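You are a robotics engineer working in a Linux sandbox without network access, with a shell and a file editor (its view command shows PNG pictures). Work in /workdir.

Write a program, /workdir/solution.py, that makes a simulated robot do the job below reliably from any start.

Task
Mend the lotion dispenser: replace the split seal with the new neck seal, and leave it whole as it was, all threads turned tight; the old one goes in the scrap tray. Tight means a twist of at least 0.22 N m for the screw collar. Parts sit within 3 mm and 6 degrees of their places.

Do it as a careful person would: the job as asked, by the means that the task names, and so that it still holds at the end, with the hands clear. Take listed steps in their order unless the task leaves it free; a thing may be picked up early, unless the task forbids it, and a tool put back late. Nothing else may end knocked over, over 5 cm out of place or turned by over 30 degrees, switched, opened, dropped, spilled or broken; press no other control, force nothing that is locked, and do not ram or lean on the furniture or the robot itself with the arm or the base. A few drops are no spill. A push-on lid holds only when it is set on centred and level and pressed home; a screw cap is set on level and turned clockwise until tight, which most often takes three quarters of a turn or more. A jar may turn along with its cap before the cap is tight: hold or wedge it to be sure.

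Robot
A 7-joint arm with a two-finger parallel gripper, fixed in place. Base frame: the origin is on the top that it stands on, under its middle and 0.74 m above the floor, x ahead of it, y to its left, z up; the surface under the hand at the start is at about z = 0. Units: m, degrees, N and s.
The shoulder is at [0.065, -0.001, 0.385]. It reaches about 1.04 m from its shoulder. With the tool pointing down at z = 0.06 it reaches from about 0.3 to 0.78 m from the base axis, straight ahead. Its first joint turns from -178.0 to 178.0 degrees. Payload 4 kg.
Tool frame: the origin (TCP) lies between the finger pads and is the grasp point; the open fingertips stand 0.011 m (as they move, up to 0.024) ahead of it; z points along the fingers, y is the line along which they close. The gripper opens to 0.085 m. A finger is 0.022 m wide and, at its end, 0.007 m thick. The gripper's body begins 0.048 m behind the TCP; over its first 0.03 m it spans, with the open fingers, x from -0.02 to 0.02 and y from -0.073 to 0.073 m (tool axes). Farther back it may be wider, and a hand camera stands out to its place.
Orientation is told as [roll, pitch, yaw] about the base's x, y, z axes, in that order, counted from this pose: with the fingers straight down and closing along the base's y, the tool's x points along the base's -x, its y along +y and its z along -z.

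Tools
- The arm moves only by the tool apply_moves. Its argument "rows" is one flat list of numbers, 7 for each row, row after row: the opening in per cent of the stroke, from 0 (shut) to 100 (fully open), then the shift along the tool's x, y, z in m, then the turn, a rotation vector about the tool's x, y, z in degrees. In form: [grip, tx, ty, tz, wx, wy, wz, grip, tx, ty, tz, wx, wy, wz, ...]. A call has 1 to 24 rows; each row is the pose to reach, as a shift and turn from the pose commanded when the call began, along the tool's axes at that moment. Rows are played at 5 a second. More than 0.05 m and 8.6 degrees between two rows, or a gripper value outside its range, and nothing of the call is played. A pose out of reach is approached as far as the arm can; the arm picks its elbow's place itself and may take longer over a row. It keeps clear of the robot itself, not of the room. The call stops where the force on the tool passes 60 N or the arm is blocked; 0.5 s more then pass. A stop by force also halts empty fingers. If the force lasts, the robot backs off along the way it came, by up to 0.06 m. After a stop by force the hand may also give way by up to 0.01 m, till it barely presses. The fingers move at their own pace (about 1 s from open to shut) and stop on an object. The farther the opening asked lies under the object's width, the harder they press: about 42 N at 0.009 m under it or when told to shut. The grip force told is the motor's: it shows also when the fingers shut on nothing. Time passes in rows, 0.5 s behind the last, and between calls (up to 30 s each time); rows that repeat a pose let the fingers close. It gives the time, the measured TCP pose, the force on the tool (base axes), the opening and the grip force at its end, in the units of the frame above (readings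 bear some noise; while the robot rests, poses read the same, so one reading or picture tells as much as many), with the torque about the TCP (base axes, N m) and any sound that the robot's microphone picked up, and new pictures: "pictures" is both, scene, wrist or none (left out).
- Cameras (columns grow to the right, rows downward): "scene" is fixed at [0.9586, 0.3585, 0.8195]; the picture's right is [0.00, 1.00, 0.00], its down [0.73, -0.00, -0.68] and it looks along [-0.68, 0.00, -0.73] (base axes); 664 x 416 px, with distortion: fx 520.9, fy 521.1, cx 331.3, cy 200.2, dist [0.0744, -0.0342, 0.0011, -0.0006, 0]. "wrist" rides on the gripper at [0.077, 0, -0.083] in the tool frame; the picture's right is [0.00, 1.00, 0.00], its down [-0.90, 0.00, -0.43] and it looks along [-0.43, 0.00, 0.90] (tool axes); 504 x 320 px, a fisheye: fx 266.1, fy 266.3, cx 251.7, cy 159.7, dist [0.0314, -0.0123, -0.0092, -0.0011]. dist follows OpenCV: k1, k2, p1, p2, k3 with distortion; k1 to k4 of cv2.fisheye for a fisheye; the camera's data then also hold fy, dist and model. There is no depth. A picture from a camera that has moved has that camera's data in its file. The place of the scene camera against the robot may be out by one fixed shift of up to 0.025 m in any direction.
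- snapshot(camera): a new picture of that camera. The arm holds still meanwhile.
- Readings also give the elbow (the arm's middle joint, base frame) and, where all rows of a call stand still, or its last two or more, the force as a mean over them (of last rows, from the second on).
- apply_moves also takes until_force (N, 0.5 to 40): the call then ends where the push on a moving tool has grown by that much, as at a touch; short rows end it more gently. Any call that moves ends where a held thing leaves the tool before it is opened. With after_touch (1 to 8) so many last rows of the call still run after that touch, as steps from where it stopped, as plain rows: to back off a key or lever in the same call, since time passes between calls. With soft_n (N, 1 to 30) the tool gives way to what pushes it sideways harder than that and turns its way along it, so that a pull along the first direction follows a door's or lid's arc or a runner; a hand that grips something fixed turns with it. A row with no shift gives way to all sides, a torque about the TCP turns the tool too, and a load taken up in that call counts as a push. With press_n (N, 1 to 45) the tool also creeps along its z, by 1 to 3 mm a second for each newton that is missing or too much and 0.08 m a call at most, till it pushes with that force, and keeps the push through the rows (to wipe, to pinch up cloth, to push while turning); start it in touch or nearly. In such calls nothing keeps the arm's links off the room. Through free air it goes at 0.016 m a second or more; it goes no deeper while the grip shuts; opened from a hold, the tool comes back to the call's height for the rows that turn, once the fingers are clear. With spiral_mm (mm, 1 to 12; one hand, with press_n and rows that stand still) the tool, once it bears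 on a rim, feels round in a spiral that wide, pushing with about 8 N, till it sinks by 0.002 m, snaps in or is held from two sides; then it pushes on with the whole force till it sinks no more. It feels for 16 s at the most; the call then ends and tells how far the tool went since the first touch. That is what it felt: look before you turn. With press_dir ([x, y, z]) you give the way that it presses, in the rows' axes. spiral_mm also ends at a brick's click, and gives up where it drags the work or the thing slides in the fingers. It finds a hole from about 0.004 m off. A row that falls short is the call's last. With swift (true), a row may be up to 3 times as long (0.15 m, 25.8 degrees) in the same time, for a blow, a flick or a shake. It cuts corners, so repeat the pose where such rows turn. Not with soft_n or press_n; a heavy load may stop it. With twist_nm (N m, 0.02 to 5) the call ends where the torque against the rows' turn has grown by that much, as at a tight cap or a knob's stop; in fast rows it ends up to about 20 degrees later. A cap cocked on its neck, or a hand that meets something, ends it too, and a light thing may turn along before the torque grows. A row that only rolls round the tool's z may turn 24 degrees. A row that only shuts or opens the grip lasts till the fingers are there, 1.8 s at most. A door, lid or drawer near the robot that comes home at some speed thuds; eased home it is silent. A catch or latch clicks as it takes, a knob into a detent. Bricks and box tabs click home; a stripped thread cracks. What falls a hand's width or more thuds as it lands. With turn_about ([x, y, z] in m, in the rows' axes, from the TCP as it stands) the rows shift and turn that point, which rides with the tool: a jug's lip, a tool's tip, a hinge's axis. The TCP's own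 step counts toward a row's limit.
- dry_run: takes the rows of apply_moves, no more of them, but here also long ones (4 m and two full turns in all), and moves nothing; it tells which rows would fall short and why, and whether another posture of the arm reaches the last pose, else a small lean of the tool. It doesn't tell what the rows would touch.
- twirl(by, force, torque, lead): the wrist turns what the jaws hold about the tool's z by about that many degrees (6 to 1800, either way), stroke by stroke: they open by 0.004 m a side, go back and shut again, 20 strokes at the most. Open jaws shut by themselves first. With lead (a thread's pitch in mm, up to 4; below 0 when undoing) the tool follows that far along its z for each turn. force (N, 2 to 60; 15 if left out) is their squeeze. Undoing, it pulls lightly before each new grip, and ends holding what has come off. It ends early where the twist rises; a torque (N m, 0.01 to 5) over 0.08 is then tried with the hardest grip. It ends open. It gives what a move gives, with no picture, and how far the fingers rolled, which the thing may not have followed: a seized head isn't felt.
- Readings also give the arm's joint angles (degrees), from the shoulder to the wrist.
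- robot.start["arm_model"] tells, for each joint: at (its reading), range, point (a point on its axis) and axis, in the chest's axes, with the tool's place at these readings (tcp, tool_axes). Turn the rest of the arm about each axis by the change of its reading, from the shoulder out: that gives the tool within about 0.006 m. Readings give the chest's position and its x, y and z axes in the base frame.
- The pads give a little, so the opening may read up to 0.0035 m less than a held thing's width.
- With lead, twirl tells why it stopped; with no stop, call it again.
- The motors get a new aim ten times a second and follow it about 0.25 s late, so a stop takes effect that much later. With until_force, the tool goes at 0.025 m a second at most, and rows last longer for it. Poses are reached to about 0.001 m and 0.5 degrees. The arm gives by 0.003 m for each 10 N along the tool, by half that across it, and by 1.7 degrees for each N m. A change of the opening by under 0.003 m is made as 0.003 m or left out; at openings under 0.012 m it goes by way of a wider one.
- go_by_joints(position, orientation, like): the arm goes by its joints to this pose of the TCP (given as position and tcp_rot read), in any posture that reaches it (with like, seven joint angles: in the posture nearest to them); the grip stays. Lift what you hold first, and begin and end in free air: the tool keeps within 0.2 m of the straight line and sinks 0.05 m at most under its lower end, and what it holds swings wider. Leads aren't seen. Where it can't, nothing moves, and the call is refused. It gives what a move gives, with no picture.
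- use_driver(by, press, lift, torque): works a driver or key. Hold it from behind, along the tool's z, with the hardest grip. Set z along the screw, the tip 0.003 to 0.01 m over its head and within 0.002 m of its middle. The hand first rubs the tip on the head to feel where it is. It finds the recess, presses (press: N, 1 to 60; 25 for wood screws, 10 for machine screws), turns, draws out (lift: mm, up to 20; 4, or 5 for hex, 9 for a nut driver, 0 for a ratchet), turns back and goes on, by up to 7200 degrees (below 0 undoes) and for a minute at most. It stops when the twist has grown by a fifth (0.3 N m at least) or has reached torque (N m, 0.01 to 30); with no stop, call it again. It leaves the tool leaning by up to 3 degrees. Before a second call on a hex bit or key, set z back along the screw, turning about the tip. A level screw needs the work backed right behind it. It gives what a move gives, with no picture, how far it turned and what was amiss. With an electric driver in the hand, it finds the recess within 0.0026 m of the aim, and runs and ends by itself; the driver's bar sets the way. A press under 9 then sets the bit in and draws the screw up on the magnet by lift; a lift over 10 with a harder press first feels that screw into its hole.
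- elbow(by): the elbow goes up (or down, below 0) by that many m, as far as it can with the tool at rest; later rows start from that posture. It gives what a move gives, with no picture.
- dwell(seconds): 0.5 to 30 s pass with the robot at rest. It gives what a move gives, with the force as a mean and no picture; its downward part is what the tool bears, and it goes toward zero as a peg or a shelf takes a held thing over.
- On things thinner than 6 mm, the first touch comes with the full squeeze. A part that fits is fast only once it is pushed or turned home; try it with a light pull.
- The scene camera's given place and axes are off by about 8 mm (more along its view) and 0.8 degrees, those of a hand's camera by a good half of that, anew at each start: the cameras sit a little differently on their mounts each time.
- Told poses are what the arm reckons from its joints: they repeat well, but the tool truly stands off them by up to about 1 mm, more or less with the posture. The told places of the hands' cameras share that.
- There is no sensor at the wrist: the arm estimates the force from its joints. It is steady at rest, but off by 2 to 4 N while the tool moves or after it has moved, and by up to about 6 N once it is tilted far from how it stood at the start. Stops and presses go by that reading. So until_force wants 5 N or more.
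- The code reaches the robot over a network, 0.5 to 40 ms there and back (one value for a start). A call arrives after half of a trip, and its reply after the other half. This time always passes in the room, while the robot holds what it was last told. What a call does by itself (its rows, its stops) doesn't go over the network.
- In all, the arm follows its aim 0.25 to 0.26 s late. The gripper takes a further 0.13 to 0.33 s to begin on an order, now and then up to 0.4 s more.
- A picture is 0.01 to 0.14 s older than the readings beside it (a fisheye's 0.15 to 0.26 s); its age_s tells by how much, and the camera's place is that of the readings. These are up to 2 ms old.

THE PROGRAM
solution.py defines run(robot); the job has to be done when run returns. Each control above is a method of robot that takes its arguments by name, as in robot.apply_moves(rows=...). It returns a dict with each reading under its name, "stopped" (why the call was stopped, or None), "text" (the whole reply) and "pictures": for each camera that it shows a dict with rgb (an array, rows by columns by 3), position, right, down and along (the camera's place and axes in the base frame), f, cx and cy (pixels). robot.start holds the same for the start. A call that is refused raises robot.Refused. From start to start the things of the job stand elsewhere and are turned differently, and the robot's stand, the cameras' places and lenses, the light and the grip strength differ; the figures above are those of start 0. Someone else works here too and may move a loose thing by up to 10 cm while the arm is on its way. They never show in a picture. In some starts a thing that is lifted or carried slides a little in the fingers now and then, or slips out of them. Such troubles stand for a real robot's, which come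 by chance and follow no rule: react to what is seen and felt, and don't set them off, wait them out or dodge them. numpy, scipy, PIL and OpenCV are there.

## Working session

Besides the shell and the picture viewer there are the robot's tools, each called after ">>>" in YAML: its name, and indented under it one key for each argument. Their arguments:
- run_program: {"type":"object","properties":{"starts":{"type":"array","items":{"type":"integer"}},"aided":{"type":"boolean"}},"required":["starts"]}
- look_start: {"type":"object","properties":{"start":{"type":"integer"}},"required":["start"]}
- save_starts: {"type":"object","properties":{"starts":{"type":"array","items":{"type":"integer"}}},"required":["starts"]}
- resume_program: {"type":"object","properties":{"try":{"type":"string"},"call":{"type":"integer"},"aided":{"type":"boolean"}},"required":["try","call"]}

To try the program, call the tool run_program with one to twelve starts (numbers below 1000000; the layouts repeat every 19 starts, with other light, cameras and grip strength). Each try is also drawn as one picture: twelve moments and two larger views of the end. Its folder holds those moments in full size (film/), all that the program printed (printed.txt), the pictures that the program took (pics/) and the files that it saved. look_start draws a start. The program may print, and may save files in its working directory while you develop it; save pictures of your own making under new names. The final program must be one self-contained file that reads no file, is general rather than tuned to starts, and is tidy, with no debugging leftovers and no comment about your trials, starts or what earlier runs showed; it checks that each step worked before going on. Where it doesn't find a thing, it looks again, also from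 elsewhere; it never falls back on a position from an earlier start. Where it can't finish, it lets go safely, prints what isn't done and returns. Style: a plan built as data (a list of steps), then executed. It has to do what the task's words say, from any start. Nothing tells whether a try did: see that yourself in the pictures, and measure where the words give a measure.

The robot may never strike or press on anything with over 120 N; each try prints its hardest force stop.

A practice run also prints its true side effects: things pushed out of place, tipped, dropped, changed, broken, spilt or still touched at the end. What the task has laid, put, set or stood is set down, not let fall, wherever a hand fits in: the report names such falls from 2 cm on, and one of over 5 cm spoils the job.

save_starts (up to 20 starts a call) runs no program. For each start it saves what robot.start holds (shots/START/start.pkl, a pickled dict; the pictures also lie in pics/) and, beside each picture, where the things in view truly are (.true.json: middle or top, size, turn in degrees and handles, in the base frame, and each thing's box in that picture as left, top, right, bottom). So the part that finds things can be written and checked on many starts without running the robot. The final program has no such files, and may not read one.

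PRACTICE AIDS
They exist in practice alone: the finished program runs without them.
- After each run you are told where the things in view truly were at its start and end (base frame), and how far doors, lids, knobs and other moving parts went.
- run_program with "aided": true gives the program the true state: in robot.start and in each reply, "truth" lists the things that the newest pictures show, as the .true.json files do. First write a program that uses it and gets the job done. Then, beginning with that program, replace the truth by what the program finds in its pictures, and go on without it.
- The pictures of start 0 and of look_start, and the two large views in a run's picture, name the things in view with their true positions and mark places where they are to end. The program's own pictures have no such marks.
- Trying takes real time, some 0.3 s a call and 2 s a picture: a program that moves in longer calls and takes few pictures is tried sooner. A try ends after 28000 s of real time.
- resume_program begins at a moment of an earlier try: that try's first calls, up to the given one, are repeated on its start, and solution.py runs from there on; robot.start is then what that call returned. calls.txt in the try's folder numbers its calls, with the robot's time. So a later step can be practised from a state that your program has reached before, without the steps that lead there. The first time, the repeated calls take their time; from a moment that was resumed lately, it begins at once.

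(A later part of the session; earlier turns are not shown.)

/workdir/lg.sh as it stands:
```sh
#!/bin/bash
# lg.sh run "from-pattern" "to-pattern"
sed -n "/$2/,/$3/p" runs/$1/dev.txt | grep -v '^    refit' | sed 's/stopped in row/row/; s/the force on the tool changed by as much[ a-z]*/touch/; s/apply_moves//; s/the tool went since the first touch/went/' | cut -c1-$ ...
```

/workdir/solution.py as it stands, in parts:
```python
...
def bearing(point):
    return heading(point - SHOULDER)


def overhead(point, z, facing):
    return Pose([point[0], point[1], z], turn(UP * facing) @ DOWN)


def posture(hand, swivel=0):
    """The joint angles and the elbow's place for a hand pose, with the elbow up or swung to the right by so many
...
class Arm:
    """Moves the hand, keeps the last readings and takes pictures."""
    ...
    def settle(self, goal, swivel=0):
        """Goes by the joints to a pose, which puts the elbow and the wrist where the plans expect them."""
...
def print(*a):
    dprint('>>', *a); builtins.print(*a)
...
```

>>> run_program:
  starts: [224,218,231,233,225,234,235,236,237,238,239,240]
  aided: true

```text
start 224: the program ran to its end; ended at 1515 s after 825 calls; force stops 0; side effects: none; picture: runs/040_start224/film.png
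truly, at the start (base frame, m): neck seal middle [0.625, -0.01, 0.008], turned -2.0 degrees; lotion pump middle [0.45, 0.01, 0.12], turned 0.0 degrees; screw collar middle [0.45, 0.01, 0.135], turned 0.0 degrees; pump head middle [0.47, 0.01, 0.189], turned 0.0 degrees; scrap top [0.652, -0.134, 0.004], turned 18.0 degrees; dispenser leaflet middle [0.732, 0.268, 0.133], turned -10.0 degrees; bulk lotion bottle middle [0.45, 0.01, 0.069], turned 0.0 degrees
truly, at the end (base frame, m): lotion pump middle [0.45, 0.009, 0.119], turned -7.0 degrees; screw collar middle [0.45, 0.009, 0.135], turned 113.0 degrees; pump head middle [0.469, 0.009, 0.189], turned 0.0 degrees; split seal middle [0.654, -0.134, 0.012], turned -44.0 degrees; scrap top [0.653, -0.134, 0.004], turned 18.0 degrees; bulk lotion bottle middle [0.45, 0.009, 0.069], turned 0.0 degrees; scrap tray middle [0.653, -0.134, 0.011], turned 18.0 degrees
  head: injected drop
  head: it has slipped out of the fingers
  head: it has slipped out of the fingers
The dispenser is mended.

start 218: the program ran to its end; ended at 1104 s after 589 calls; force stops 0; side effects: none; picture: runs/040_start218/film.png
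truly, at the start (base frame, m): neck seal middle [0.285, 0.628, 0.008], turned -98.0 degrees; lotion pump middle [0.17, 0.537, 0.12], turned 45.0 degrees; screw collar middle [0.17, 0.537, 0.135], turned 45.0 degrees; pump head middle [0.184, 0.551, 0.189], turned 45.0 degrees; scrap top [0.428, 0.663, 0.004], turned 71.0 degrees
truly, at the end (base frame, m): lotion pump middle [0.169, 0.537, 0.119], turned 49.0 degrees; screw collar middle [0.17, 0.537, 0.135], turned -156.0 degrees; pump head middle [0.183, 0.551, 0.189], turned 45.0 degrees; split seal middle [0.413, 0.656, 0.012], turned 28.0 degrees; scrap top [0.41, 0.654, 0.004], turned 73.0 degrees; bulk lotion bottle middle [0.17, 0.537, 0.069], turned 45.0 degrees; scrap tray middle [0.41, 0.654, 0.011], turned 73.0 degrees
  collar: injected drop
  collar: the collar has turned over in the fingers
  pump: injected drop
  collar: injected drop
  head: injected drop
The dispenser is mended.

start 231: the program ran to its end; ended at 1338 s after 730 calls; force stops 0; side effects: none; picture: runs/040_start231/film.png
truly, at the start (base frame, m): neck seal middle [0.5, 0.387, 0.008], turned -167.0 degrees; lotion pump middle [0.311, 0.396, 0.12], turned 45.0 degrees; screw collar middle [0.311, 0.396, 0.135], turned 45.0 degrees; pump head middle [0.325, 0.41, 0.189], turned 45.0 degrees; scrap top [0.407, 0.55, 0.004], turned 60.0 degrees; bulk lotion bottle middle [0.311, 0.396, 0.069], turned 45.0 degrees
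truly, at the end (base frame, m): lotion pump middle [0.312, 0.395, 0.119], turned -117.0 degrees; screw collar middle [0.312, 0.396, 0.135], turned 169.0 degrees; pump head middle [0.326, 0.409, 0.189], turned 44.0 degrees; split seal middle [0.408, 0.551, 0.012], turned 47.0 degrees; scrap top [0.407, 0.55, 0.004], turned 60.0 degrees; bulk lotion bottle middle [0.312, 0.396, 0.069], turned 44.0 degrees; scrap tray middle [0.407, 0.55, 0.011], turned 60.0 degrees
  head: injected drop
  head: it has slipped out of the fingers
  pump: injected drop
  collar: injected drop
The dispenser is mended.

start 233: the program ran to its end; ended at 1211 s after 668 calls; force stops 0; side effects: none; picture: runs/040_start233/film.png
truly, at the start (base frame, m): neck seal middle [0.329, 0.662, 0.008], turned 50.0 degrees; lotion pump middle [0.24, 0.467, 0.12], turned 45.0 degrees; screw collar middle [0.24, 0.467, 0.135], turned 45.0 degrees; pump head middle [0.254, 0.481, 0.189], turned 45.0 degrees; scrap top [0.494, 0.578, 0.004], turned 42.0 degrees; bulk lotion bottle middle [0.24, 0.467, 0.069], turned 45.0 degrees
truly, at the end (base frame, m): lotion pump middle [0.241, 0.466, 0.119], turned -149.0 degrees; screw collar middle [0.241, 0.467, 0.135], turned 171.0 degrees; pump head middle [0.255, 0.48, 0.189], turned 45.0 degrees; split seal middle [0.496, 0.579, 0.012], turned 29.0 degrees; scrap top [0.495, 0.578, 0.004], turned 42.0 degrees; bulk lotion bottle middle [0.241, 0.467, 0.069], turned 46.0 degrees; scrap tray middle [0.495, 0.578, 0.011], turned 42.0 degrees; dispenser leaflet middle [0.202, 0.821, 0.133], turned 49.0 degrees
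  head: injected drop
  head: it has slipped out of the fingers
  pump: injected drop
  old seal: it has slipped out of the fingers
  pump: injected drop
  collar: injected drop
The dispenser is mended.

start 225: the program ran to its end; ended at 882 s after 569 calls; force stops 0; side effects: lp pump is still touched; picture: runs/040_start225/film.png
truly, at the start (base frame, m): neck seal middle [0.548, 0.047, 0.008], turned -24.0 degrees; lotion pump middle [0.4, 0.11, 0.12], turned 0.0 degrees; screw collar middle [0.4, 0.11, 0.135], turned 0.0 degrees; pump head middle [0.42, 0.11, 0.189], turned 0.0 degrees; scrap top [0.591, -0.074, 0.004], turned 63.0 degrees; dispenser leaflet middle [0.599, 0.34, 0.133], turned 7.0 degrees; bulk lotion bottle middle [0.4, 0.11, 0.069], turned 0.0 degrees
truly, at the end (base frame, m): neck seal middle [0.548, 0.047, 0.008], turned -24.0 degrees; lotion pump middle [0.287, 0.277, 0.094], turned -161.0 degrees; screw collar middle [0.399, -0.054, 0.014], turned 171.0 degrees; pump head middle [0.64, 0.117, 0.011], turned 12.0 degrees; split seal middle [0.4, 0.11, 0.135], turned 0.0 degrees; scrap top [0.591, -0.074, 0.004], turned 63.0 degrees; bulk lotion bottle middle [0.4, 0.11, 0.069], turned 0.0 degrees; dispenser leaflet middle [0.599, 0.34, 0.133], turned 7.0 degrees
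  collar: injected drop
  pump: injected drop
  pump: the arm would come too near the shelf
  pump: the arm would come too near the shelf
  pump: the arm would come too near the shelf
  pump: the arm would come too near the shelf
  pump: the arm would come too near the shelf
  pump: the arm would come too near the shelf
  pump: the arm would come too near the shelf
  pump: the arm would come too near the shelf
  pump: the arm would come too near the shelf
  pump: the arm would come too near the shelf
  pump: the arm would come too near the shelf
  pump: the arm would come too near the shelf
  pump: the arm would come too near the shelf
Stopped: the pump keeps giving trouble. Not done: lift the pump into its stand; put the split seal in the scrap tray; look at the open neck; fit the new seal; put the pump back; set the collar on; turn the collar tight; look at the stem; press the head on.

start 234: the program ran to its end; ended at 1305 s after 658 calls; force stops 0; side effects: none; picture: runs/040_start234/film.png
truly, at the start (base frame, m): neck seal middle [0.577, -0.072, 0.008], turned 110.0 degrees; lotion pump middle [0.45, 0.01, 0.12], turned 0.0 degrees; screw collar middle [0.45, 0.01, 0.135], turned 0.0 degrees; pump head middle [0.47, 0.01, 0.189], turned 0.0 degrees; scrap top [0.677, -0.061, 0.004], turned 98.0 degrees; dispenser leaflet middle [0.716, 0.263, 0.133], turned -4.0 degrees; bulk lotion bottle middle [0.45, 0.01, 0.069], turned 0.0 degrees
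truly, at the end (base frame, m): lotion pump middle [0.451, 0.009, 0.119], turned 15.0 degrees; screw collar middle [0.45, 0.01, 0.135], turned 130.0 degrees; pump head middle [0.471, 0.009, 0.189], turned -1.0 degrees; split seal middle [0.679, -0.062, 0.012], turned -7.0 degrees; scrap top [0.677, -0.061, 0.004], turned 98.0 degrees; bulk lotion bottle middle [0.45, 0.01, 0.069], turned 0.0 degrees; scrap tray middle [0.677, -0.061, 0.011], turned 98.0 degrees; dispenser leaflet middle [0.716, 0.263, 0.133], turned -4.0 degrees
  head: injected drop
  head: it has slipped out of the fingers
  pump: injected drop
  new seal: injected drop
  pump: injected drop
  pump: the fingers met something on the way in
  pump: the fingers met something on the way in
The dispenser is mended.

start 235: the program ran to its end; ended at 827 s after 428 calls; force stops 0; side effects: none; picture: runs/040_start235/film.png
truly, at the start (base frame, m): neck seal middle [0.577, -0.088, 0.008], turned 32.0 degrees; lotion pump middle [0.45, 0.06, 0.12], turned 0.0 degrees; screw collar middle [0.45, 0.06, 0.135], turned 0.0 degrees; pump head middle [0.47, 0.06, 0.189], turned 0.0 degrees; scrap top [0.682, 0.072, 0.004], turned -44.0 degrees; bulk lotion bottle middle [0.45, 0.06, 0.069], turned 0.0 degrees
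truly, at the end (base frame, m): neck seal middle [0.449, 0.06, 0.135], turned 51.0 degrees; lotion pump middle [0.086, -0.102, 0.017], turned 121.0 degrees; screw collar middle [0.369, -0.141, 0.014], turned 131.0 degrees; pump head middle [0.469, -0.106, 0.011], turned -13.0 degrees; split seal middle [0.684, 0.072, 0.012], turned -2.0 degrees; scrap top [0.682, 0.072, 0.004], turned -44.0 degrees; dispenser leaflet middle [0.638, 0.348, 0.133], turned 1.0 degrees; bulk lotion bottle middle [0.45, 0.06, 0.069], turned 0.0 degrees; scrap tray middle [0.682, 0.072, 0.011], turned -44.0 degrees
  collar: injected drop
  pump: injected drop
Stopped: the pump is not to be seen. Not done: put the pump back; set the collar on; turn the collar tight; look at the stem; press the head on.

start 236: the program ran to its end; ended at 1661 s after 944 calls; force stops 0; side effects: none; picture: runs/040_start236/film.png
truly, at the start (base frame, m): neck seal middle [0.543, -0.022, 0.008], turned -74.0 degrees; lotion pump middle [0.4, 0.11, 0.12], turned 0.0 degrees; screw collar middle [0.4, 0.11, 0.135], turned 0.0 degrees; pump head middle [0.42, 0.11, 0.189], turned 0.0 degrees; scrap top [0.669, 0.127, 0.004], turned -176.0 degrees; bulk lotion bottle middle [0.4, 0.11, 0.069], turned 0.0 degrees
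truly, at the end (base frame, m): lotion pump middle [0.4, 0.109, 0.119], turned -26.0 degrees; screw collar middle [0.4, 0.11, 0.135], turned 126.0 degrees; pump head middle [0.42, 0.109, 0.189], turned -2.0 degrees; split seal middle [0.67, 0.127, 0.012], turned 3.0 degrees; scrap top [0.669, 0.127, 0.004], turned -176.0 degrees; bulk lotion bottle middle [0.4, 0.11, 0.069], turned -2.0 degrees; scrap tray middle [0.669, 0.127, 0.011], turned -176.0 degrees
  pump: injected drop
  old seal: injected drop
  head: injected drop
The dispenser is mended.

start 237: the program ran to its end; ended at 1017 s after 575 calls; force stops 0; side effects: none; picture: runs/040_start237/film.png
truly, at the start (base frame, m): neck seal middle [0.285, 0.628, 0.008], turned -98.0 degrees; lotion pump middle [0.17, 0.537, 0.12], turned 45.0 degrees; screw collar middle [0.17, 0.537, 0.135], turned 45.0 degrees; pump head middle [0.184, 0.551, 0.189], turned 45.0 degrees; scrap top [0.428, 0.663, 0.004], turned 71.0 degrees; bulk lotion bottle middle [0.17, 0.537, 0.069], turned 45.0 degrees
truly, at the end (base frame, m): lotion pump middle [0.169, 0.537, 0.119], turned 152.0 degrees; screw collar middle [0.169, 0.537, 0.135], turned 130.0 degrees; pump head middle [0.183, 0.551, 0.189], turned 47.0 degrees; split seal middle [0.427, 0.665, 0.012], turned 27.0 degrees; scrap top [0.427, 0.664, 0.004], turned 71.0 degrees; bulk lotion bottle middle [0.169, 0.537, 0.069], turned 47.0 degrees; scrap tray middle [0.427, 0.664, 0.011], turned 71.0 degrees
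  head: injected drop
  pump: injected drop
  collar: injected drop
  head: injected drop
The dispenser is mended.

start 238: the program ran to its end; ended at 834 s after 480 calls; force stops 0; side effects: none; picture: runs/040_start238/film.png
truly, at the start (base frame, m): neck seal middle [0.532, -0.077, 0.008], turned -34.0 degrees; lotion pump middle [0.45, 0.11, 0.12], turned 0.0 degrees; screw collar middle [0.45, 0.11, 0.135], turned 0.0 degrees; pump head middle [0.47, 0.11, 0.189], turned 0.0 degrees; scrap top [0.729, 0.105, 0.004], turned 23.0 degrees
truly, at the end (base frame, m): lotion pump middle [0.45, 0.109, 0.119], turned 3.0 degrees; screw collar middle [0.45, 0.11, 0.135], turned 121.0 degrees; pump head middle [0.469, 0.109, 0.189], turned 0.0 degrees; split seal middle [0.73, 0.105, 0.012], turned 6.0 degrees; scrap top [0.729, 0.105, 0.004], turned 23.0 degrees; bulk lotion bottle middle [0.45, 0.11, 0.069], turned 1.0 degrees; dispenser leaflet middle [0.673, 0.323, 0.133], turned -2.0 degrees; scrap tray middle [0.729, 0.105, 0.011], turned 23.0 degrees
  old seal: injected drop
  new seal: it has slipped out of the fingers
  new seal: injected drop
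  collar: injected drop
  head: injected drop
The dispenser is mended.

start 239: the program ran to its end; ended at 1353 s after 749 calls; force stops 0; side effects: none; picture: runs/040_start239/film.png
truly, at the start (base frame, m): neck seal middle [0.623, 0.035, 0.008], turned -124.0 degrees; lotion pump middle [0.5, 0.16, 0.12], turned 0.0 degrees; screw collar middle [0.5, 0.16, 0.135], turned 0.0 degrees; pump head middle [0.52, 0.16, 0.189], turned 0.0 degrees; scrap top [0.735, 0.157, 0.004], turned -136.0 degrees
truly, at the end (base frame, m): lotion pump middle [0.501, 0.159, 0.119], turned 20.0 degrees; screw collar middle [0.5, 0.159, 0.135], turned 39.0 degrees; pump head middle [0.521, 0.159, 0.189], turned 0.0 degrees; split seal middle [0.738, 0.156, 0.012], turned -37.0 degrees; scrap top [0.735, 0.157, 0.004], turned -136.0 degrees; bulk lotion bottle middle [0.5, 0.159, 0.069], turned 0.0 degrees; scrap tray middle [0.735, 0.157, 0.011], turned -136.0 degrees
  head: injected drop
  collar: injected drop
  pump: injected drop
The dispenser is mended.

start 240: the program ran to its end; ended at 716 s after 397 calls; force stops 0; side effects: none; picture: runs/040_start240/film.png
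truly, at the start (base frame, m): neck seal middle [0.457, 0.565, 0.008], turned -15.0 degrees; lotion pump middle [0.24, 0.537, 0.12], turned 45.0 degrees; screw collar middle [0.24, 0.537, 0.135], turned 45.0 degrees; pump head middle [0.254, 0.551, 0.189], turned 45.0 degrees; scrap top [0.367, 0.662, 0.004], turned 37.0 degrees; bulk lotion bottle middle [0.24, 0.537, 0.069], turned 45.0 degrees
truly, at the end (base frame, m): lotion pump middle [0.241, 0.539, 0.119], turned 25.0 degrees; screw collar middle [0.241, 0.538, 0.135], turned 166.0 degrees; pump head middle [0.255, 0.553, 0.189], turned 46.0 degrees; split seal middle [0.367, 0.665, 0.012], turned 68.0 degrees; scrap top [0.367, 0.662, 0.004], turned 37.0 degrees; bulk lotion bottle middle [0.241, 0.538, 0.069], turned 46.0 degrees; scrap tray middle [0.367, 0.662, 0.011], turned 37.0 degrees; dispenser leaflet middle [0.224, 0.819, 0.133], turned 53.0 degrees
  pump: injected drop
  new seal: injected drop
  head: the head is not in the fingers
The dispenser is mended.
```

```bash
cd /workdir; grep -l CRASH runs/040_*/dev.txt; for r in 224 231 233 234; do echo "--- $r"; ./lg.sh 040_start$r "INJECT head" "== unscrew" 150 | grep -v "measure\|^    #.*thud" | awk 'NR<=24'; done
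```

```text
--- 224
INJECT head #41 from [0.0, -0.1, 0.17] to [-0.23, -0.008, 0.011] tilt 180
>>   head: injected drop
    recover #44 held None [449.0, -89.0, 214.0]
    inspect [14] #70 head True [226.9, -16.4, 21.7] tilt 180 err [-1.1, -0.1, -0.3] tilt 180.0/180 yaw -0.6
    choose_grip head w26 lean 45D roll 20 strain 1 at [226.0, -27.0, 28.0]
    choose_grip head w26 lean 45D roll 20 strain 1 at [227.0, -25.0, 28.0]
    check_hold [16] head in hand [-4.0, 0.5, 14.2] [35.0, 127.4, -15.1] sc 0.99 w 0.0259 f 38.0 err [-0.4, 2.3, -2.2] tilt 176.2/180 yaw 0.8
    choose_stop table tilt 115 lean 52D roll -66 strain 4 at [477.0, -175.0, 40.0]
    check_hold [17] head in hand [-3.8, 0.5, 13.7] [33.7, 128.6, -15.6] sc 0.64 w 0.0259 f 37.8 err [-3.3, -1.5, -1.4] tilt 114.5/117 yaw 1.5
    lower -1.4
    inspect [23] #117 head True [468.7, -212.8, 21.7] tilt 180 err [-0.3, -0.5, -0.3] tilt 180.0/180 yaw 0.1
    choose_grip head w26 lean 45U roll 156 strain 10 at [466.0, -218.0, 33.0]
    choose_grip head w26 lean 45U roll 156 strain 10 at [466.0, -218.0, 33.0]
    check_hold [25] head in hand [-2.2, 0.0, 10.3] [85.1, -113.4, 35.2] sc 0.99 w 0.0251 f 37.8 err [-0.5, -1.6, 1.3] tilt 178.2/180 yaw 0.5
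    choose_stop table tilt 100 lean 38D roll 1 strain 0 at [475.0, -194.0, 33.0]
    check_hold [26] head in hand [-2.6, 0.4, 11.8] [86.5, -112.3, 34.5] sc 1.00 w 0.0251 f 38.0 err [0.8, -0.0, 0.6] tilt 100.3/99 yaw -0.0
    lower -0.8
    inspect [32] #163 head True [464.8, -197.5, 15.4] tilt 100 err [-0.1, -1.3, 0.8] tilt 100.1/101 yaw -0.2
    choose_grip head w26 lean 45D roll -6 strain 10 at [453.0, -205.0, 32.0]
    choose_grip head w26 lean 45D roll -7 strain 10 at [453.0, -206.0, 32.0]
    check_hold [34] head in hand [1.7, -0.3, 20.4] [35.5, 46.9, -69.3] sc 0.83 w 0.0251 f 37.7 err [-1.7, -2.1, 0.7] tilt 100.0/100 yaw -0.0
    choose_stop table tilt 20 lean 36U roll -143 strain 10 at [472.0, -177.0, 30.0]
    change_posture #184 (35,)
    check_hold [35] head in hand [1.6, 0.8, 21.4] [39.0, 47.6, -68.5] sc 0.87 w 0.0251 f 37.7 err [-0.3, -0.7, 1.7] tilt 23.0/23 yaw -0.5
--- 231
INJECT head #39 from [-0.01, 0.04, 0.24] to [0.053, 0.113, 0.009] tilt 101
>>   head: injected drop
    recover #42 held None [276.0, 413.0, 282.0]
    inspect [14] #70 head True [271.7, 535.1, 15.3] tilt 101 err [0.0, 0.7, 0.7] tilt 100.8/101 yaw 0.2
    choose_grip head w26 lean 41D roll 37 strain 52 at [260.0, 533.0, 32.0]
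    change_posture #79 (35,)
    choose_grip head w22 lean 11D roll -163 strain 11 at [258.0, 533.0, 32.0]
    check_hold [16] head in hand [2.2, -10.5, 18.1] [-89.9, 9.4, -8.6] sc 0.85 w 0.0221 f 39.8 err [-1.0, 0.0, 0.7] tilt 100.9/101 yaw 0.5
    choose_stop table tilt 100 lean 15U roll 156 strain 10 at [475.0, 261.0, 31.0]
    check_hold [17] head in hand [2.0, -10.9, 18.0] [-90.1, 8.5, -7.9] sc 0.93 w 0.0221 f 40.1 err [0.5, 0.4, 1.0] tilt 100.0/100 yaw -0.2
    lower -0.4
    inspect [23] #139 head True [470.4, 245.5, 14.5] tilt 100 err [0.1, -0.2, -0.0] tilt 100.4/101 yaw 0.3
    choose_grip head w26 lean 46U roll -145 strain 10 at [468.0, 259.0, 31.0]
    change_posture #150 (35,)
    choose_grip head w26 lean 46U roll -145 strain 10 at [468.0, 260.0, 31.0]
    check_hold [25] head in hand [-2.5, -0.1, 21.9] [-48.3, -37.6, -97.3] sc 0.98 w 0.0252 f 39.7 err [0.2, 0.5, -0.8] tilt 99.0/101 yaw -0.3
    choose_stop table tilt 20 lean 34D roll 3 strain 0 at [460.0, 281.0, 30.0]
    check_hold [26] head in hand [-3.5, 0.1, 22.7] [-48.2, -37.2, -96.8] sc 0.91 w 0.0252 f 39.7 err [-1.3, -1.4, 0.0] tilt 19.8/22 yaw -0.6
    lower -1.5
    #174 304.1   {'out of reach, approached as far as the arm can': 'row 8 (row 8: joint 6 at its end (1 is at the shoulder); short by 0.027 m and 0.0
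    #175 304.8   {'out of reach, approached as far as the arm can': 'row 1 (row 1: joint 6 at its end (1 is at the shoulder); short by 0.02 m and 0.0 
    #176 305.5   {'out of reach, approached as far as the arm can': 'row 1 (row 1: joint 6 at its end (1 is at the shoulder); short by 0.029 m and 0.0
    change_posture #178 (0,)
    inspect [32] #199 head True [457.8, 273.1, 0.0] tilt 0 err [-0.1, -0.1, 0.0] tilt 0.0/0 yaw 0.2
--- 233
INJECT head #50 from [-0.07, 0.09, 0.14] to [-0.149, 0.254, 0.011] tilt 180
>>   head: injected drop
    recover #53 held None [127.0, 476.0, 189.0]
    inspect [17] #84 head True [-26.7, 551.7, 21.7] tilt 180 err [-0.1, 0.9, -0.3] tilt 180.0/180 yaw -0.1
    choose_grip head w26 lean 45U roll 1 strain 0 at [-25.0, 546.0, 33.0]
    choose_grip head w26 lean 45U roll 1 strain 0 at [-26.0, 546.0, 33.0]
    check_hold [19] head in hand [-3.2, -0.1, 11.8] [85.3, -111.3, 35.4] sc 0.37 w 0.0253 f 29.1 err [0.0, 0.9, 0.2] tilt 180.0/180 yaw -1.2
    choose_stop table tilt 115 lean 23D roll -83 strain 6 at [29.0, 498.0, 32.0]
    #102 162.7  row 6: the held thing left the tool; the commande {} [0.006, 0.5184, 0.0691] [-0.5, -0.7, -1.1] 0.0
>>   head: it has slipped out of the fingers
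    recover #106 held None [-2.0, 522.0, 113.0]
    #118 184.2   {'out of reach, approached as far as the arm can': 'row 1 (row 1: joint 6, 7 at its end (1 is at the shoulder); short by 0.001 m and 
    #119 185.0   {'out of reach, approached as far as the arm can': 'row 1 (row 1: joint 6, 7 at its end (1 is at the shoulder); short by 0.001 m and 
    #120 185.7   {'out of reach, approached as far as the arm can': 'row 1 (row 1: joint 6, 7 at its end (1 is at the shoulder); short by 0.01 m and 0
    #121 186.4   {'out of reach, approached as far as the arm can': 'row 1 (row 1: joint 6, 7 at its end (1 is at the shoulder); short by 0.023 m and 
    change_posture #122 (0,)
    inspect [25] #143 head True [-96.7, 435.9, 15.8] tilt 102 err [-0.5, -0.1, 0.8] tilt 102.0/101 yaw -0.1
    choose_grip head w26 lean 37D roll -23 strain 2 at [-86.0, 443.0, 34.0]
    choose_grip head w26 lean 37D roll -23 strain 2 at [-86.0, 444.0, 34.0]
    check_hold [27] head in hand [0.2, -0.4, 22.7] [-42.0, 52.6, 66.1] sc 0.96 w 0.0253 f 29.1 err [0.7, 0.1, 0.8] tilt 100.1/100 yaw -0.4
    choose_stop table tilt 20 lean 44U roll 4 strain 0 at [42.0, 502.0, 28.0]
    check_hold [28] head in hand [0.8, 0.3, 23.0] [-41.6, 52.2, 66.5] sc 0.93 w 0.0253 f 28.4 err [1.0, -0.6, 0.7] tilt 19.4/19 yaw -0.9
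    lower -1.0
    inspect [34] #198 head True [33.1, 512.6, 0.0] tilt 0 err [-0.3, 0.3, 0.0] tilt 0.0/0 yaw -0.0
--- 234
INJECT head #40 from [0.0, -0.12, 0.13] to [-0.023, -0.084, 0.009] tilt 90
>>   head: injected drop
    recover #43 held None [450.0, -108.0, 180.0]
    inspect [14] #67 head True [408.3, -88.3, 12.7] tilt 89 err [-0.1, -1.3, 0.3] tilt 89.5/90 yaw -1.1
    choose_grip head w26 lean 7D roll 7 strain 2 at [407.0, -93.0, 32.0]
    choose_grip head w26 lean 7D roll 6 strain 1 at [407.0, -92.0, 32.0]
    check_hold [16] head in hand [-3.4, -0.3, 18.7] [84.3, -69.7, 70.7] sc 0.86 w 0.0252 f 41.7 err [0.4, 0.4, 1.2] tilt 93.5/90 yaw -1.5
    choose_stop table tilt 100 lean 10U roll 71 strain 5 at [474.0, -197.0, 35.0]
    #83 150.8  row 15: the held thing left the tool; the command {} [0.4656, -0.1846, 0.0739] [-0.4, 0.0, -0.1] 0.0
>>   head: it has slipped out of the fingers
    recover #88 held None [468.0, -192.0, 119.0]
    inspect [22] #110 head True [472.6, -163.2, 0.0] tilt 0 err [0.4, -1.4, -0.0] tilt 0.0/0 yaw 0.2
    choose_grip head w26 lean 0D roll 88 strain 6 at [473.0, -163.0, 26.0]
    choose_grip head w26 lean 0D roll 88 strain 6 at [473.0, -163.0, 26.0]
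    check_hold [24] head in hand [-0.2, 0.8, 26.4] [-0.1, 1.2, 0.2] sc 0.88 w 0.026 f 41.6 err [0.4, -0.8, -0.4] tilt 1.2/0 yaw -0.6
    choose_stop table tilt 0 lean 1U roll -1 strain 0 at [451.0, -149.0, 26.0]
    check_hold [25] head in hand [0.7, 0.6, 26.0] [0.0, 0.9, 0.2] sc 0.92 w 0.026 f 41.6 err [-0.1, -0.0, -0.0] tilt 0.3/1 yaw 0.3
    lower 0.3
== unscrew the collar #134 t=229.6
```

```bash
cd /workdir && ./lg.sh 040_start225 "INJECT pump" "Stopped" 170 | head -24; grep -h INJECT runs/040_*/dev.txt | sort | cut -c8-90
```

```text
INJECT pump #146 from [-0.12, 0.0, 0.26] to [-0.246, -0.084, 0.017] tilt 80
>>   pump: injected drop
    recover #149 held None [286.0, 118.0, 304.0]
    inspect [34] #175 pump True [138.8, 8.7, 20.6] tilt 79 err [-0.5, 0.1, -1.0] tilt 79.1/80
    choose_grip pump w26 lean 30U roll -144 strain 30 at [166.0, 27.0, 34.0]
    measure [35] pump 0.95 [139.0, 8.3, 20.6] err [-0.3, -0.3, -1.0] tilt 79.1/80
    choose_grip pump w26 lean 30U roll -144 strain 30 at [166.0, 27.0, 34.0]
    check_hold [36] pump in hand [23.4, 0.1, 27.1] [-0.6, 105.8, 0.7] sc 0.46 w 0.0283 f 29.8 err [-0.5, 0.7, 0.1] tilt 80.5/101
    choose_stop table tilt 79 lean 27U roll 161 strain 11 at [287.0, 293.0, 36.0]
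    #198 407.2 elbow  {'out of reach, approached as far as the arm can': 'row 1'} [0.3991, 0.1098, 0.4104] [2.4, 0.7, -1.0] 0.0269
    #202 414.0 elbow  {'out of reach, approached as far as the arm can': 'row 1'} [0.4002, 0.1095, 0.4101] [1.9, 0.0, 0.1] 0.0269
    #205 416.2 elbow  {'out of reach, approached as far as the arm can': 'row 1'} [0.4003, 0.1095, 0.41] [0.4, 0.0, 0.6] 0.0269
    change_posture #205 (35,)
    check_hold [37] pump in hand [18.1, 0.7, 19.3] [-0.1, 70.3, 0.1] sc 0.41 w 0.0262 f 29.6 err [1.2, 0.8, -5.4] tilt 43.5/138
    #220 444.7 elbow  {'out of reach, approached as far as the arm can': 'row 1'} [0.4008, 0.1097, 0.4098] [2.8, -1.4, -0.7] 0.0262
    #224 451.4 elbow  {'out of reach, approached as far as the arm can': 'row 1'} [0.4002, 0.11, 0.4104] [0.2, 0.1, 0.0] 0.0262
    #227 454.3 elbow  {'out of reach, approached as far as the arm can': 'row 1'} [0.4002, 0.1096, 0.4094] [0.3, 0.2, -0.4] 0.0262
    change_posture #227 (35,)
>>   pump: the arm would come too near the shelf
    recover #232 held pump [296.0, 261.0, 149.0]
    choose_stop table tilt 79 lean 9D roll -39 strain 55 at [271.0, 301.0, 44.0]
    #251 483.8 elbow  {'out of reach, approached as far as the arm can': 'row 1'} [0.4001, 0.1094, 0.4092] [0.7, -0.3, 2.1] 0.0262
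    #254 486.3 elbow  {'out of reach, approached as far as the arm can': 'row 1'} [0.4, 0.1099, 0.4104] [0.2, 1.2, -1.6] 0.0262
    #257 488.5 elbow  {'out of reach, approached as far as the arm can': 'row 1'} [0.4007, 0.1092, 0.4102] [0.4, 1.1, -1.2] 0.0262
collar #298 from [-0.08, 0.07, 0.16] to [-0.118, 0.149, 0.014] tilt 180
collar #329 from [-0.06, -0.19, 0.1] to [-0.069, -0.216, 0.014] tilt 0
collar #393 from [-0.05, -0.05, 0.21] to [-0.079, -0.1, 0.028] tilt 90
collar #420 from [-0.0, -0.0, 0.24] to [0.003, -0.113, 0.014] tilt 0
collar #555 from [-0.0, -0.11, 0.16] to [0.004, -0.158, 0.014] tilt 0
collar #611 from [0.0, -0.15, 0.08] to [0.003, -0.153, 0.014] tilt 0
collar #67 from [-0.06, -0.14, 0.13] to [-0.051, -0.128, 0.014] tilt 0
collar #76 from [-0.0, -0.15, 0.08] to [0.014, -0.178, 0.014] tilt 0
collar #85 from [-0.0, -0.07, 0.2] to [0.007, -0.092, 0.028] tilt 90
head #39 from [-0.01, 0.04, 0.24] to [0.053, 0.113, 0.009] tilt 101
head #40 from [-0.03, 0.08, 0.18] to [0.058, 0.14, 0.01] tilt 90
head #40 from [0.0, -0.12, 0.13] to [-0.023, -0.084, 0.009] tilt 90
head #41 from [0.0, -0.1, 0.17] to [-0.23, -0.008, 0.011] tilt 180
head #417 from [-0.01, -0.12, 0.12] to [0.003, -0.155, 0.011] tilt 0
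head #50 from [-0.07, 0.09, 0.14] to [-0.149, 0.254, 0.011] tilt 180
head #515 from [-0.08, 0.1, 0.12] to [-0.09, 0.114, 0.011] tilt 0
head #546 from [-0.0, 0.0, 0.2] to [0.019, 0.001, 0.189] tilt 0
head #59 from [-0.09, 0.12, 0.1] to [-0.11, 0.09, 0.011] tilt 0
head #916 from [-0.0, -0.0, 0.21] to [0.021, -0.001, 0.195] tilt 1
new seal #186 from [0.14, -0.11, 0.09] to [0.156, -0.12, 0.008] tilt 0
new seal #229 from [0.06, -0.15, 0.1] to [0.074, -0.172, 0.008] tilt 0
new seal #327 from [0.11, -0.07, 0.11] to [0.118, -0.075, 0.008] tilt 0
old seal #120 from [0.11, -0.0, 0.15] to [0.141, 0.022, 0.008] tilt 0
old seal #733 from [0.04, 0.0, 0.18] to [0.043, 0.004, 0.132] tilt 27
pump #146 from [-0.12, 0.0, 0.26] to [-0.246, -0.084, 0.017] tilt 80
pump #162 from [-0.04, -0.0, 0.28] to [-0.139, -0.029, 0.02] tilt 86
pump #183 from [-0.07, 0.0, 0.27] to [-0.113, 0.049, 0.017] tilt 79
pump #218 from [-0.04, 0.0, 0.29] to [-0.364, -0.164, 0.017] tilt 79
pump #266 from [-0.11, 0.0, 0.26] to [-0.11, -0.003, 0.017] tilt 79
pump #301 from [-0.14, -0.0, 0.26] to [-0.128, 0.026, 0.017] tilt 80
pump #405 from [-0.12, 0.0, 0.26] to [-0.145, -0.128, 0.017] tilt 79
pump #435 from [-0.07, 0.0, 0.27] to [-0.124, 0.026, 0.017] tilt 79
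pump #489 from [-0.13, 0.0, 0.26] to [-0.092, 0.045, 0.017] tilt 79
pump #567 from [-0.02, -0.0, 0.29] to [-0.145, 0.173, 0.017] tilt 79
pump #91 from [-0.02, 0.0, 0.29] to [0.001, -0.001, 0.12] tilt 0
pump #94 from [-0.09, 0.0, 0.27] to [-0.129, 0.069, 0.017] tilt 79
```

```bash
cd /workdir && sed -n 190,207p runs/040_start225/calls.txt | cut -c1-160 | tr '\n' ';'; echo; ./lg.sh 040_start236 "INJECT pump" "== put the split" 140 | grep -v "measure\|out of reach" | head -70
```

```text
190 386.3 s apply_moves;191 387.3 s dwell;192 387.3 s snapshot;193 397.8 s apply_moves;194 400.5 s apply_moves;195 401.8 s apply_moves;196 402.9 s apply_moves;197 403.6 s apply_moves;198 407.2 s elbow;199 407.9 s apply_moves;200 411.3 s apply_moves;201 413.2 s apply_moves;202 414.0 s elbow;203 414.7 s apply_moves;204 415.4 s apply_moves;205 416.2 s elbow;206 421.0 s apply_moves;207 421.9 s apply_moves;
INJECT pump #94 from [-0.09, 0.0, 0.27] to [-0.129, 0.069, 0.017] tilt 79
>>   pump: injected drop
    recover #97 held None [321.0, 114.0, 312.0]
    inspect [22] #123 pump True [288.7, 173.8, 21.4] tilt 80 err [-1.9, -0.5, 0.3] tilt 80.1/79
    choose_grip pump w22 lean 0D roll -41 strain 3 at [309.0, 172.0, 43.0]
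    choose_grip pump w22 lean 0D roll -41 strain 3 at [309.0, 172.0, 43.0]
    check_hold [24] pump in hand [-20.9, 0.0, 20.6] [1.4, 80.0, -1.5] sc 0.83 w 0.0221 f 38.8 err [-2.5, -1.5, 1.7] tilt 80.0/79
    choose_stop table tilt 79 lean 2U roll -106 strain 46 at [392.0, 279.0, 43.0]
    check_hold [25] pump in hand [-20.6, 1.0, 20.8] [3.1, 79.7, -2.8] sc 0.78 w 0.0221 f 39.0 err [-2.5, -0.1, 1.2] tilt 79.0/79
    check_hold [26] pump in hand [-21.4, 0.8, 21.2] [3.8, 80.1, -3.4] sc 0.75 w 0.0221 f 39.1 err [-3.0, -0.2, 0.6] tilt 79.3/79
    lower -0.2
    inspect [32] #181 pump True [385.8, 298.3, 19.9] tilt 80 err [-1.6, -0.6, -1.2] tilt 80.0/80
    choose_grip pump w22 lean 0U roll 94 strain 6 at [400.0, 283.0, 41.0]
    choose_grip pump w22 lean 0U roll 94 strain 6 at [399.0, 283.0, 41.0]
    check_hold [34] pump in hand [20.8, -1.3, 19.6] [-2.0, -80.8, -2.0] sc 0.62 w 0.0215 f 38.6 err [-2.6, -0.5, 0.5] tilt 80.7/80
    choose_stop table tilt 79 lean 3D roll 52 strain 36 at [389.0, 276.0, 42.0]
    check_hold [35] pump in hand [20.7, -1.1, 19.6] [-5.3, -79.5, -4.8] sc 0.75 w 0.0215 f 38.8 err [-2.0, -0.6, 0.0] tilt 77.9/78
    check_hold [36] pump in hand [20.5, -0.9, 19.6] [-6.9, -79.4, -6.1] sc 0.76 w 0.0215 f 38.7 err [-2.0, -1.6, 0.2] tilt 78.9/79
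    check_hold [37] pump in hand [20.3, -0.7, 20.0] [-7.5, -79.3, -6.7] sc 0.75 w 0.0215 f 38.9 err [-2.3, -1.2, 0.3] tilt 79.1/79
    lower -1.1
    inspect [43] #246 pump True [393.9, 302.3, 19.5] tilt 80 err [-1.8, -1.0, -1.7] tilt 80.1/80
    choose_grip pump w22 lean 0U roll 96 strain 6 at [409.0, 288.0, 41.0]
    choose_grip pump w22 lean 0U roll 96 strain 6 at [408.0, 287.0, 41.0]
    check_hold [45] pump in hand [20.9, -1.1, 19.5] [-2.9, -80.2, -2.5] sc 0.74 w 0.0215 f 38.7 err [-3.0, -1.2, 0.2] tilt 80.5/80
    choose_stop table tilt 79 lean 4D roll 51 strain 37 at [388.0, 276.0, 42.0]
    check_hold [46] pump in hand [20.1, -1.2, 19.3] [-5.3, -79.2, -4.6] sc 0.74 w 0.0215 f 38.5 err [-2.4, -0.4, 0.1] tilt 78.3/78
    check_hold [47] pump in hand [20.1, -0.8, 19.6] [-6.5, -78.9, -5.6] sc 0.82 w 0.0215 f 38.8 err [-2.2, -1.7, 0.0] tilt 78.7/79
    lower -0.4
    inspect [53] #311 pump True [390.6, 298.7, 19.7] tilt 80 err [-2.2, -0.9, -1.6] tilt 79.7/80
    choose_grip pump w22 lean 0D roll 80 strain 5 at [401.0, 281.0, 41.0]
    choose_grip pump w22 lean 0D roll 80 strain 5 at [400.0, 281.0, 41.0]
    check_hold [55] pump in hand [21.6, -0.5, 20.0] [-2.1, -80.2, -1.5] sc 0.86 w 0.0215 f 38.9 err [-2.5, -0.7, -0.4] tilt 79.7/80
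    choose_stop table tilt 79 lean 3D roll 55 strain 36 at [388.0, 275.0, 43.0]
    check_hold [56] pump in hand [21.5, -1.0, 19.7] [-3.1, -80.0, -2.3] sc 0.78 w 0.0215 f 38.6 err [-2.9, -1.0, 0.3] tilt 78.5/79
    check_hold [57] pump in hand [21.5, -0.9, 20.0] [-3.9, -79.8, -3.0] sc 0.82 w 0.0215 f 38.8 err [-2.5, -1.1, -0.5] tilt 79.1/79
    lower -1.2
    inspect [63] #373 pump True [389.2, 298.1, 20.1] tilt 80 err [-1.6, -1.4, -1.2] tilt 79.7/80
    choose_grip pump w22 lean 0D roll 79 strain 5 at [399.0, 280.0, 41.0]
    choose_grip pump w22 lean 0D roll 79 strain 5 at [398.0, 281.0, 41.0]
    check_hold [65] pump in hand [20.2, -0.8, 20.2] [-3.8, -79.8, -3.3] sc 0.77 w 0.0215 f 38.2 err [-2.0, -0.5, 0.9] tilt 79.6/80
    choose_stop table tilt 79 lean 5D roll 70 strain 5 at [396.0, 279.0, 43.0]
    check_hold [66] pump in hand [19.8, -0.7, 20.3] [-5.9, -79.4, -5.0] sc 0.80 w 0.0215 f 38.5 err [-3.0, -0.7, 0.1] tilt 78.8/79
    lower -0.6
    inspect [72] #432 pump True [390.1, 298.9, 20.0] tilt 80 err [-1.7, -0.6, -1.3] tilt 79.7/80
    choose_grip pump w22 lean 0D roll 79 strain 5 at [400.0, 281.0, 41.0]
    choose_grip pump w22 lean 0D roll 79 strain 5 at [399.0, 281.0, 41.0]
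    check_hold [74] pump in hand [20.4, -1.0, 19.5] [-2.6, -80.4, -2.3] sc 0.63 w 0.0215 f 38.5 err [-2.9, -0.1, 0.9] tilt 79.9/80
    choose_stop table tilt 79 lean 3D roll 52 strain 37 at [388.0, 276.0, 42.0]
    check_hold [75] pump in hand [20.3, -1.1, 19.7] [-5.5, -79.8, -4.7] sc 0.76 w 0.0215 f 38.8 err [-2.4, -0.5, 0.9] tilt 78.6/79
    check_hold [76] pump in hand [19.9, -0.5, 19.8] [-7.0, -79.7, -6.0] sc 0.79 w 0.0215 f 38.9 err [-2.1, -1.6, 0.5] tilt 78.9/79
    lower -0.5
    inspect [82] #495 pump True [392.8, 301.6, 20.1] tilt 80 err [-2.1, -0.8, -1.1] tilt 79.9/80
    choose_grip pump w22 lean 0D roll 96 strain 6 at [408.0, 287.0, 41.0]
    choose_grip pump w22 lean 0D roll 96 strain 6 at [407.0, 287.0, 41.0]
    check_hold [84] pump in hand [20.3, -1.2, 20.0] [-4.1, -79.9, -3.0] sc 0.78 w 0.0215 f 38.8 err [-2.7, -1.5, 0.2] tilt 79.8/80
    choose_stop table tilt 79 lean 5D roll 48 strain 39 at [388.0, 276.0, 42.0]
    check_hold [85] pump in hand [20.1, -1.1, 20.3] [-5.5, -79.3, -4.2] sc 0.77 w 0.0215 f 38.9 err [-2.3, -0.4, 0.3] tilt 78.5/79
    check_hold [86] pump in hand [19.7, -0.8, 20.2] [-6.6, -79.2, -5.1] sc 0.79 w 0.0215 f 38.7 err [-2.9, -0.8, -0.6] tilt 79.1/79
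    lower -0.7
    inspect [92] #556 pump False [388.5, 300.2, 16.7]
    inspect [98] #581 pump False [518.6, 244.7, 56.3]
    inspect [104] #625 pump True [306.6, 428.0, 20.3] tilt 80 err [-0.9, -0.9, -0.9] tilt 80.1/79
    choose_grip pump w22 lean 0U roll 115 strain 40 at [327.0, 425.0, 41.0]
    choose_grip pump w22 lean 0U roll 115 strain 40 at [326.0, 425.0, 41.0]
    check_hold [106] pump in hand [21.2, 0.0, 19.4] [-1.4, -79.4, -1.2] sc 0.86 w 0.0221 f 38.9 err [-2.9, -1.8, 0.7] tilt 79.5/79
    choose_stop table tilt 79 lean 2D roll 60 strain 4 at [388.0, 275.0, 42.0]
    check_hold [107] pump in hand [20.7, -0.4, 19.9] [-2.5, -79.1, -2.2] sc 0.77 w 0.0221 f 38.4 err [-2.0, -0.7, -0.1] tilt 78.9/79
    check_hold [108] pump in hand [20.5, -0.8, 20.3] [-3.2, -79.0, -2.7] sc 0.80 w 0.0221 f 39.1 err [-3.2, -1.7, 0.0] tilt 79.2/79
    lower -1.1
    inspect [114] #686 pump True [385.6, 296.8, 20.1] tilt 80 err [-1.5, -1.3, -1.2] tilt 79.8/80
```

```bash
cd /workdir && ./lg.sh 040_start234 "== put the pump" "== set the collar" 150 | grep -v "out of reach" | head -40; ./lg.sh 040_start218 "INJECT collar #67\|INJECT collar #7\|INJECT collar #8" "== lift" 150 | grep -v "out of reach" | head -24
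```

```text
== put the pump back #385 t=722.0
    choose_grip pump w22 lean 10D roll -0 strain 6 at [292.0, 9.0, 135.0]
    measure [71] pump 0.86 [289.5, 9.4, 102.0] err [0.5, -0.6, -1.0] tilt 0.0/0
    choose_grip pump w22 lean 10D roll 0 strain 6 at [292.0, 10.0, 135.0]
    check_hold [72] pump in hand [2.9, 0.9, 31.5] [0.1, -10.5, -0.3] sc 0.78 w 0.0221 f 41.9 err [0.7, -0.3, 0.6] tilt 0.5/0
    choose_stop bottle tilt 0 lean 10D roll 0 strain 0 at [453.0, 10.0, 174.0]
INJECT pump #405 from [-0.12, 0.0, 0.26] to [-0.145, -0.128, 0.017] tilt 79
>>   pump: injected drop
    recover #408 held None [335.0, 10.0, 305.0]
    inspect [79] #432 pump True [327.3, -110.9, 21.9] tilt 80 err [0.3, -0.4, 0.6] tilt 79.5/79
    choose_grip pump w26 lean 0U roll 45 strain 23 at [307.0, -119.0, 35.0]
    measure [80] pump 0.93 [327.6, -110.8, 21.9] err [0.6, -0.3, 0.6] tilt 79.5/79
    choose_grip pump w22 lean 10D roll 13 strain 1 at [350.0, -102.0, 42.0]
    #442 820.6  row 6: touch{} [0.351, -0.1019, 0.0503] [0.1, -0.1, 1.7] 0.0507
>>   pump: the fingers met something on the way in
    recover #444 held None [357.0, -100.0, 95.0]
    inspect [86] #467 pump True [327.5, -110.7, 21.4] tilt 80 err [0.4, -0.2, 0.1] tilt 79.7/79
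    choose_grip pump w22 lean 5D roll -155 strain 22 at [345.0, -104.0, 40.0]
    measure [87] pump 0.91 [327.3, -110.7, 21.4] err [0.2, -0.2, 0.1] tilt 79.7/79
    choose_grip pump w22 lean 5D roll -155 strain 22 at [345.0, -104.0, 40.0]
    #475 911.0  row 6: touch{} [0.3445, -0.1039, 0.0496] [-0.2, -0.4, 3.0] 0.0504
>>   pump: the fingers met something on the way in
    recover #477 held None [341.0, -105.0, 94.0]
    inspect [93] #500 pump True [327.4, -110.8, 21.5] tilt 80 err [0.4, -0.3, 0.2] tilt 79.6/79
    choose_grip pump w26 lean 0U roll 45 strain 23 at [308.0, -119.0, 34.0]
    measure [94] pump 0.92 [327.6, -110.7, 21.5] err [0.6, -0.2, 0.2] tilt 79.6/79
    choose_grip pump w26 lean 0U roll 45 strain 23 at [308.0, -118.0, 34.0]
    check_hold [95] pump in hand [20.4, 0.9, 11.6] [-0.2, 80.3, -0.1] sc 0.83 w 0.0255 f 41.7 err [0.7, -0.6, 2.2] tilt 80.0/80
    choose_stop table tilt 79 lean 1U roll -165 strain 11 at [601.0, -227.0, 33.0]
    check_hold [96] pump in hand [20.4, -0.2, 11.9] [-0.5, 80.2, 0.2] sc 0.75 w 0.0255 f 41.9 err [0.0, -0.5, 1.6] tilt 79.0/79
    lower 0.9
    inspect [102] #546 pump True [581.5, -223.0, 20.9] tilt 80 err [0.9, -0.3, -0.3] tilt 79.9/80
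    choose_grip pump w22 lean 55U roll 10 strain 1 at [548.0, -218.0, 28.0]
    measure [103] pump 0.75 [581.6, -223.4, 20.9] err [1.0, -0.8, -0.3] tilt 79.9/80
    choose_grip pump w22 lean 55U roll 10 strain 1 at [549.0, -219.0, 28.0]
    check_hold [104] pump in hand [13.3, 0.5, 30.5] [-0.2, -24.9, -0.1] sc 0.90 w 0.0216 f 41.9 err [-0.2, -1.1, 1.1] tilt 79.8/80
    choose_stop bottle tilt 0 lean 25D roll -0 strain 0 at [450.0, 9.0, 176.0]
    check_hold [105] pump in hand [12.4, 0.7, 31.3] [-0.1, -20.5, -0.1] sc 0.79 w 0.0216 f 42.1 err [0.9, -1.1, 0.3] tilt 4.4/5
    #567 1108.5  row 7: touch{} [0.4488, 0.0094, 0.1814] [0.6, -1.7, 2.9] 0.0216
    lower 4.7
INJECT collar #85 from [-0.0, -0.07, 0.2] to [0.007, -0.092, 0.028] tilt 90
>>   collar: injected drop
    recover #88 held None [219.0, 487.0, 241.0]
    inspect [24] #113 collar True [229.2, 486.3, 28.6] tilt 89 err [-0.2, 0.2, 0.8] tilt 89.3/90
    choose_grip collar w56 lean 59U roll 163 strain 11 at [250.0, 468.0, 34.0]
    measure [25] collar 0.82 [230.3, 486.3, 28.6] err [0.8, 0.1, 0.8] tilt 89.3/90
    choose_grip collar w56 lean 59U roll 163 strain 11 at [251.0, 468.0, 34.0]
>>   collar: the collar has turned over in the fingers
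    recover #130 held None [280.0, 442.0, 88.0]
    inspect [32] #156 collar True [233.3, 502.6, 28.1] tilt 90 err [-0.5, 0.1, 0.2] tilt 89.7/90
    choose_grip collar w56 lean 61U roll 144 strain 10 at [252.0, 483.0, 33.0]
    measure [33] collar 0.80 [233.9, 502.5, 28.1] err [0.0, -0.1, 0.2] tilt 89.7/90
    choose_grip collar w56 lean 61U roll 144 strain 10 at [253.0, 482.0, 33.0]
    check_hold [34] collar in hand [11.2, 0.7, 24.3] [0.1, -30.2, 0.2] sc 0.72 w 0.0555 f 32.1 err [1.5, -0.2, 2.0] tilt 89.6/90
    choose_stop table tilt 0 lean 30D roll -0 strain 0 at [286.0, 423.0, 27.0]
    check_hold [35] collar in hand [11.4, 0.1, 23.7] [0.4, -31.3, 0.3] sc 0.87 w 0.0555 f 32.4 err [0.7, 2.2, 1.7] tilt 1.4/1
    #176 340.5  row 7: touch{} [0.286, 0.4218, 0.029] [0.6, 0.0, 0.5] 0.0555
    lower 2.8
    measure [36] collar 0.85 [283.2, 416.9, 0.0] err [-0.8, -0.1, -0.0] tilt 0.0/0
== lift the pump into its stand #180 t=343.9
```

```bash
cd /workdir && cat src/[a-e]_*.py > solution.py && cat >> solution.py <<'E'
def run(robot):
    s = robot.start
    print({k: s[k] for k in ('t', 'position', 'tcp_rot', 'joint angles', 'elbow', 'stopped', 'contact_force')})
    arm = Arm(robot); arm.opening = 0
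    hub = overhead([0.4, 0.11, 0], 0.41, bearing(np.array([0.4, 0.11, 0])))
    for sw in (35, 25, 15, 0):
        print(sw, np.round(posture(hub, sw).joints))
        try: arm.settle(hub, sw); print('ok', arm.reply['joint angles'], arm.reply['elbow']); break
        except Trouble as t: print(t)
E
```

```text
(no output)
```

>>> resume_program:
  try: "040_start225"
  call: 204
  aided: true

```text
start 225: the program ran to its end; ended at 415 s after 4 calls; force stops 0; side effects: lp pump is still touched; picture: runs/041_start225/film.png
truly, at the start (base frame, m): neck seal middle [0.548, 0.047, 0.008], turned -24.0 degrees; lotion pump middle [0.4, 0.11, 0.12], turned 0.0 degrees; screw collar middle [0.4, 0.11, 0.135], turned 0.0 degrees; pump head middle [0.42, 0.11, 0.189], turned 0.0 degrees; scrap top [0.591, -0.074, 0.004], turned 63.0 degrees; dispenser leaflet middle [0.599, 0.34, 0.133], turned 7.0 degrees; bulk lotion bottle middle [0.4, 0.11, 0.069], turned 0.0 degrees
truly, at the end (base frame, m): neck seal middle [0.548, 0.047, 0.008], turned -24.0 degrees; lotion pump middle [0.397, 0.109, 0.387], turned -94.0 degrees; screw collar middle [0.399, -0.054, 0.014], turned 171.0 degrees; pump head middle [0.64, 0.117, 0.011], turned 12.0 degrees; split seal middle [0.4, 0.11, 0.135], turned 0.0 degrees; scrap top [0.591, -0.074, 0.004], turned 63.0 degrees; bulk lotion bottle middle [0.4, 0.11, 0.069], turned 0.0 degrees; dispenser leaflet middle [0.599, 0.34, 0.133], turned 7.0 degrees
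{'t': 415.4, 'position': [0.4002, 0.1096, 0.4099], 'tcp_rot': [-0.3, -0.1, -162.2], 'joint angles': [-138.1, -9.2, -146.9, 97.0, -5.5, 75.5, 10.0], 'elbow': [0.101, 0.0601, 0.8001], 'stopped': None, 'contact_force': [0.3, 0.0, 0.6]}
35 [-43.  25. -86.  98.  25.  81. -30.]
go_by_joints was refused: it found no way there; nothing moved
25 [-40.  19. -76.  98.  18.  78. -22.]
go_by_joints was refused: it found no way there; nothing moved
15 [-31.  13. -60.  98.  11.  76. -13.]
go_by_joints was refused: it found no way there; nothing moved
0 [18.  7.  0. 98. -0. 75.  0.]
go_by_joints was refused: it found no way there; nothing moved
```

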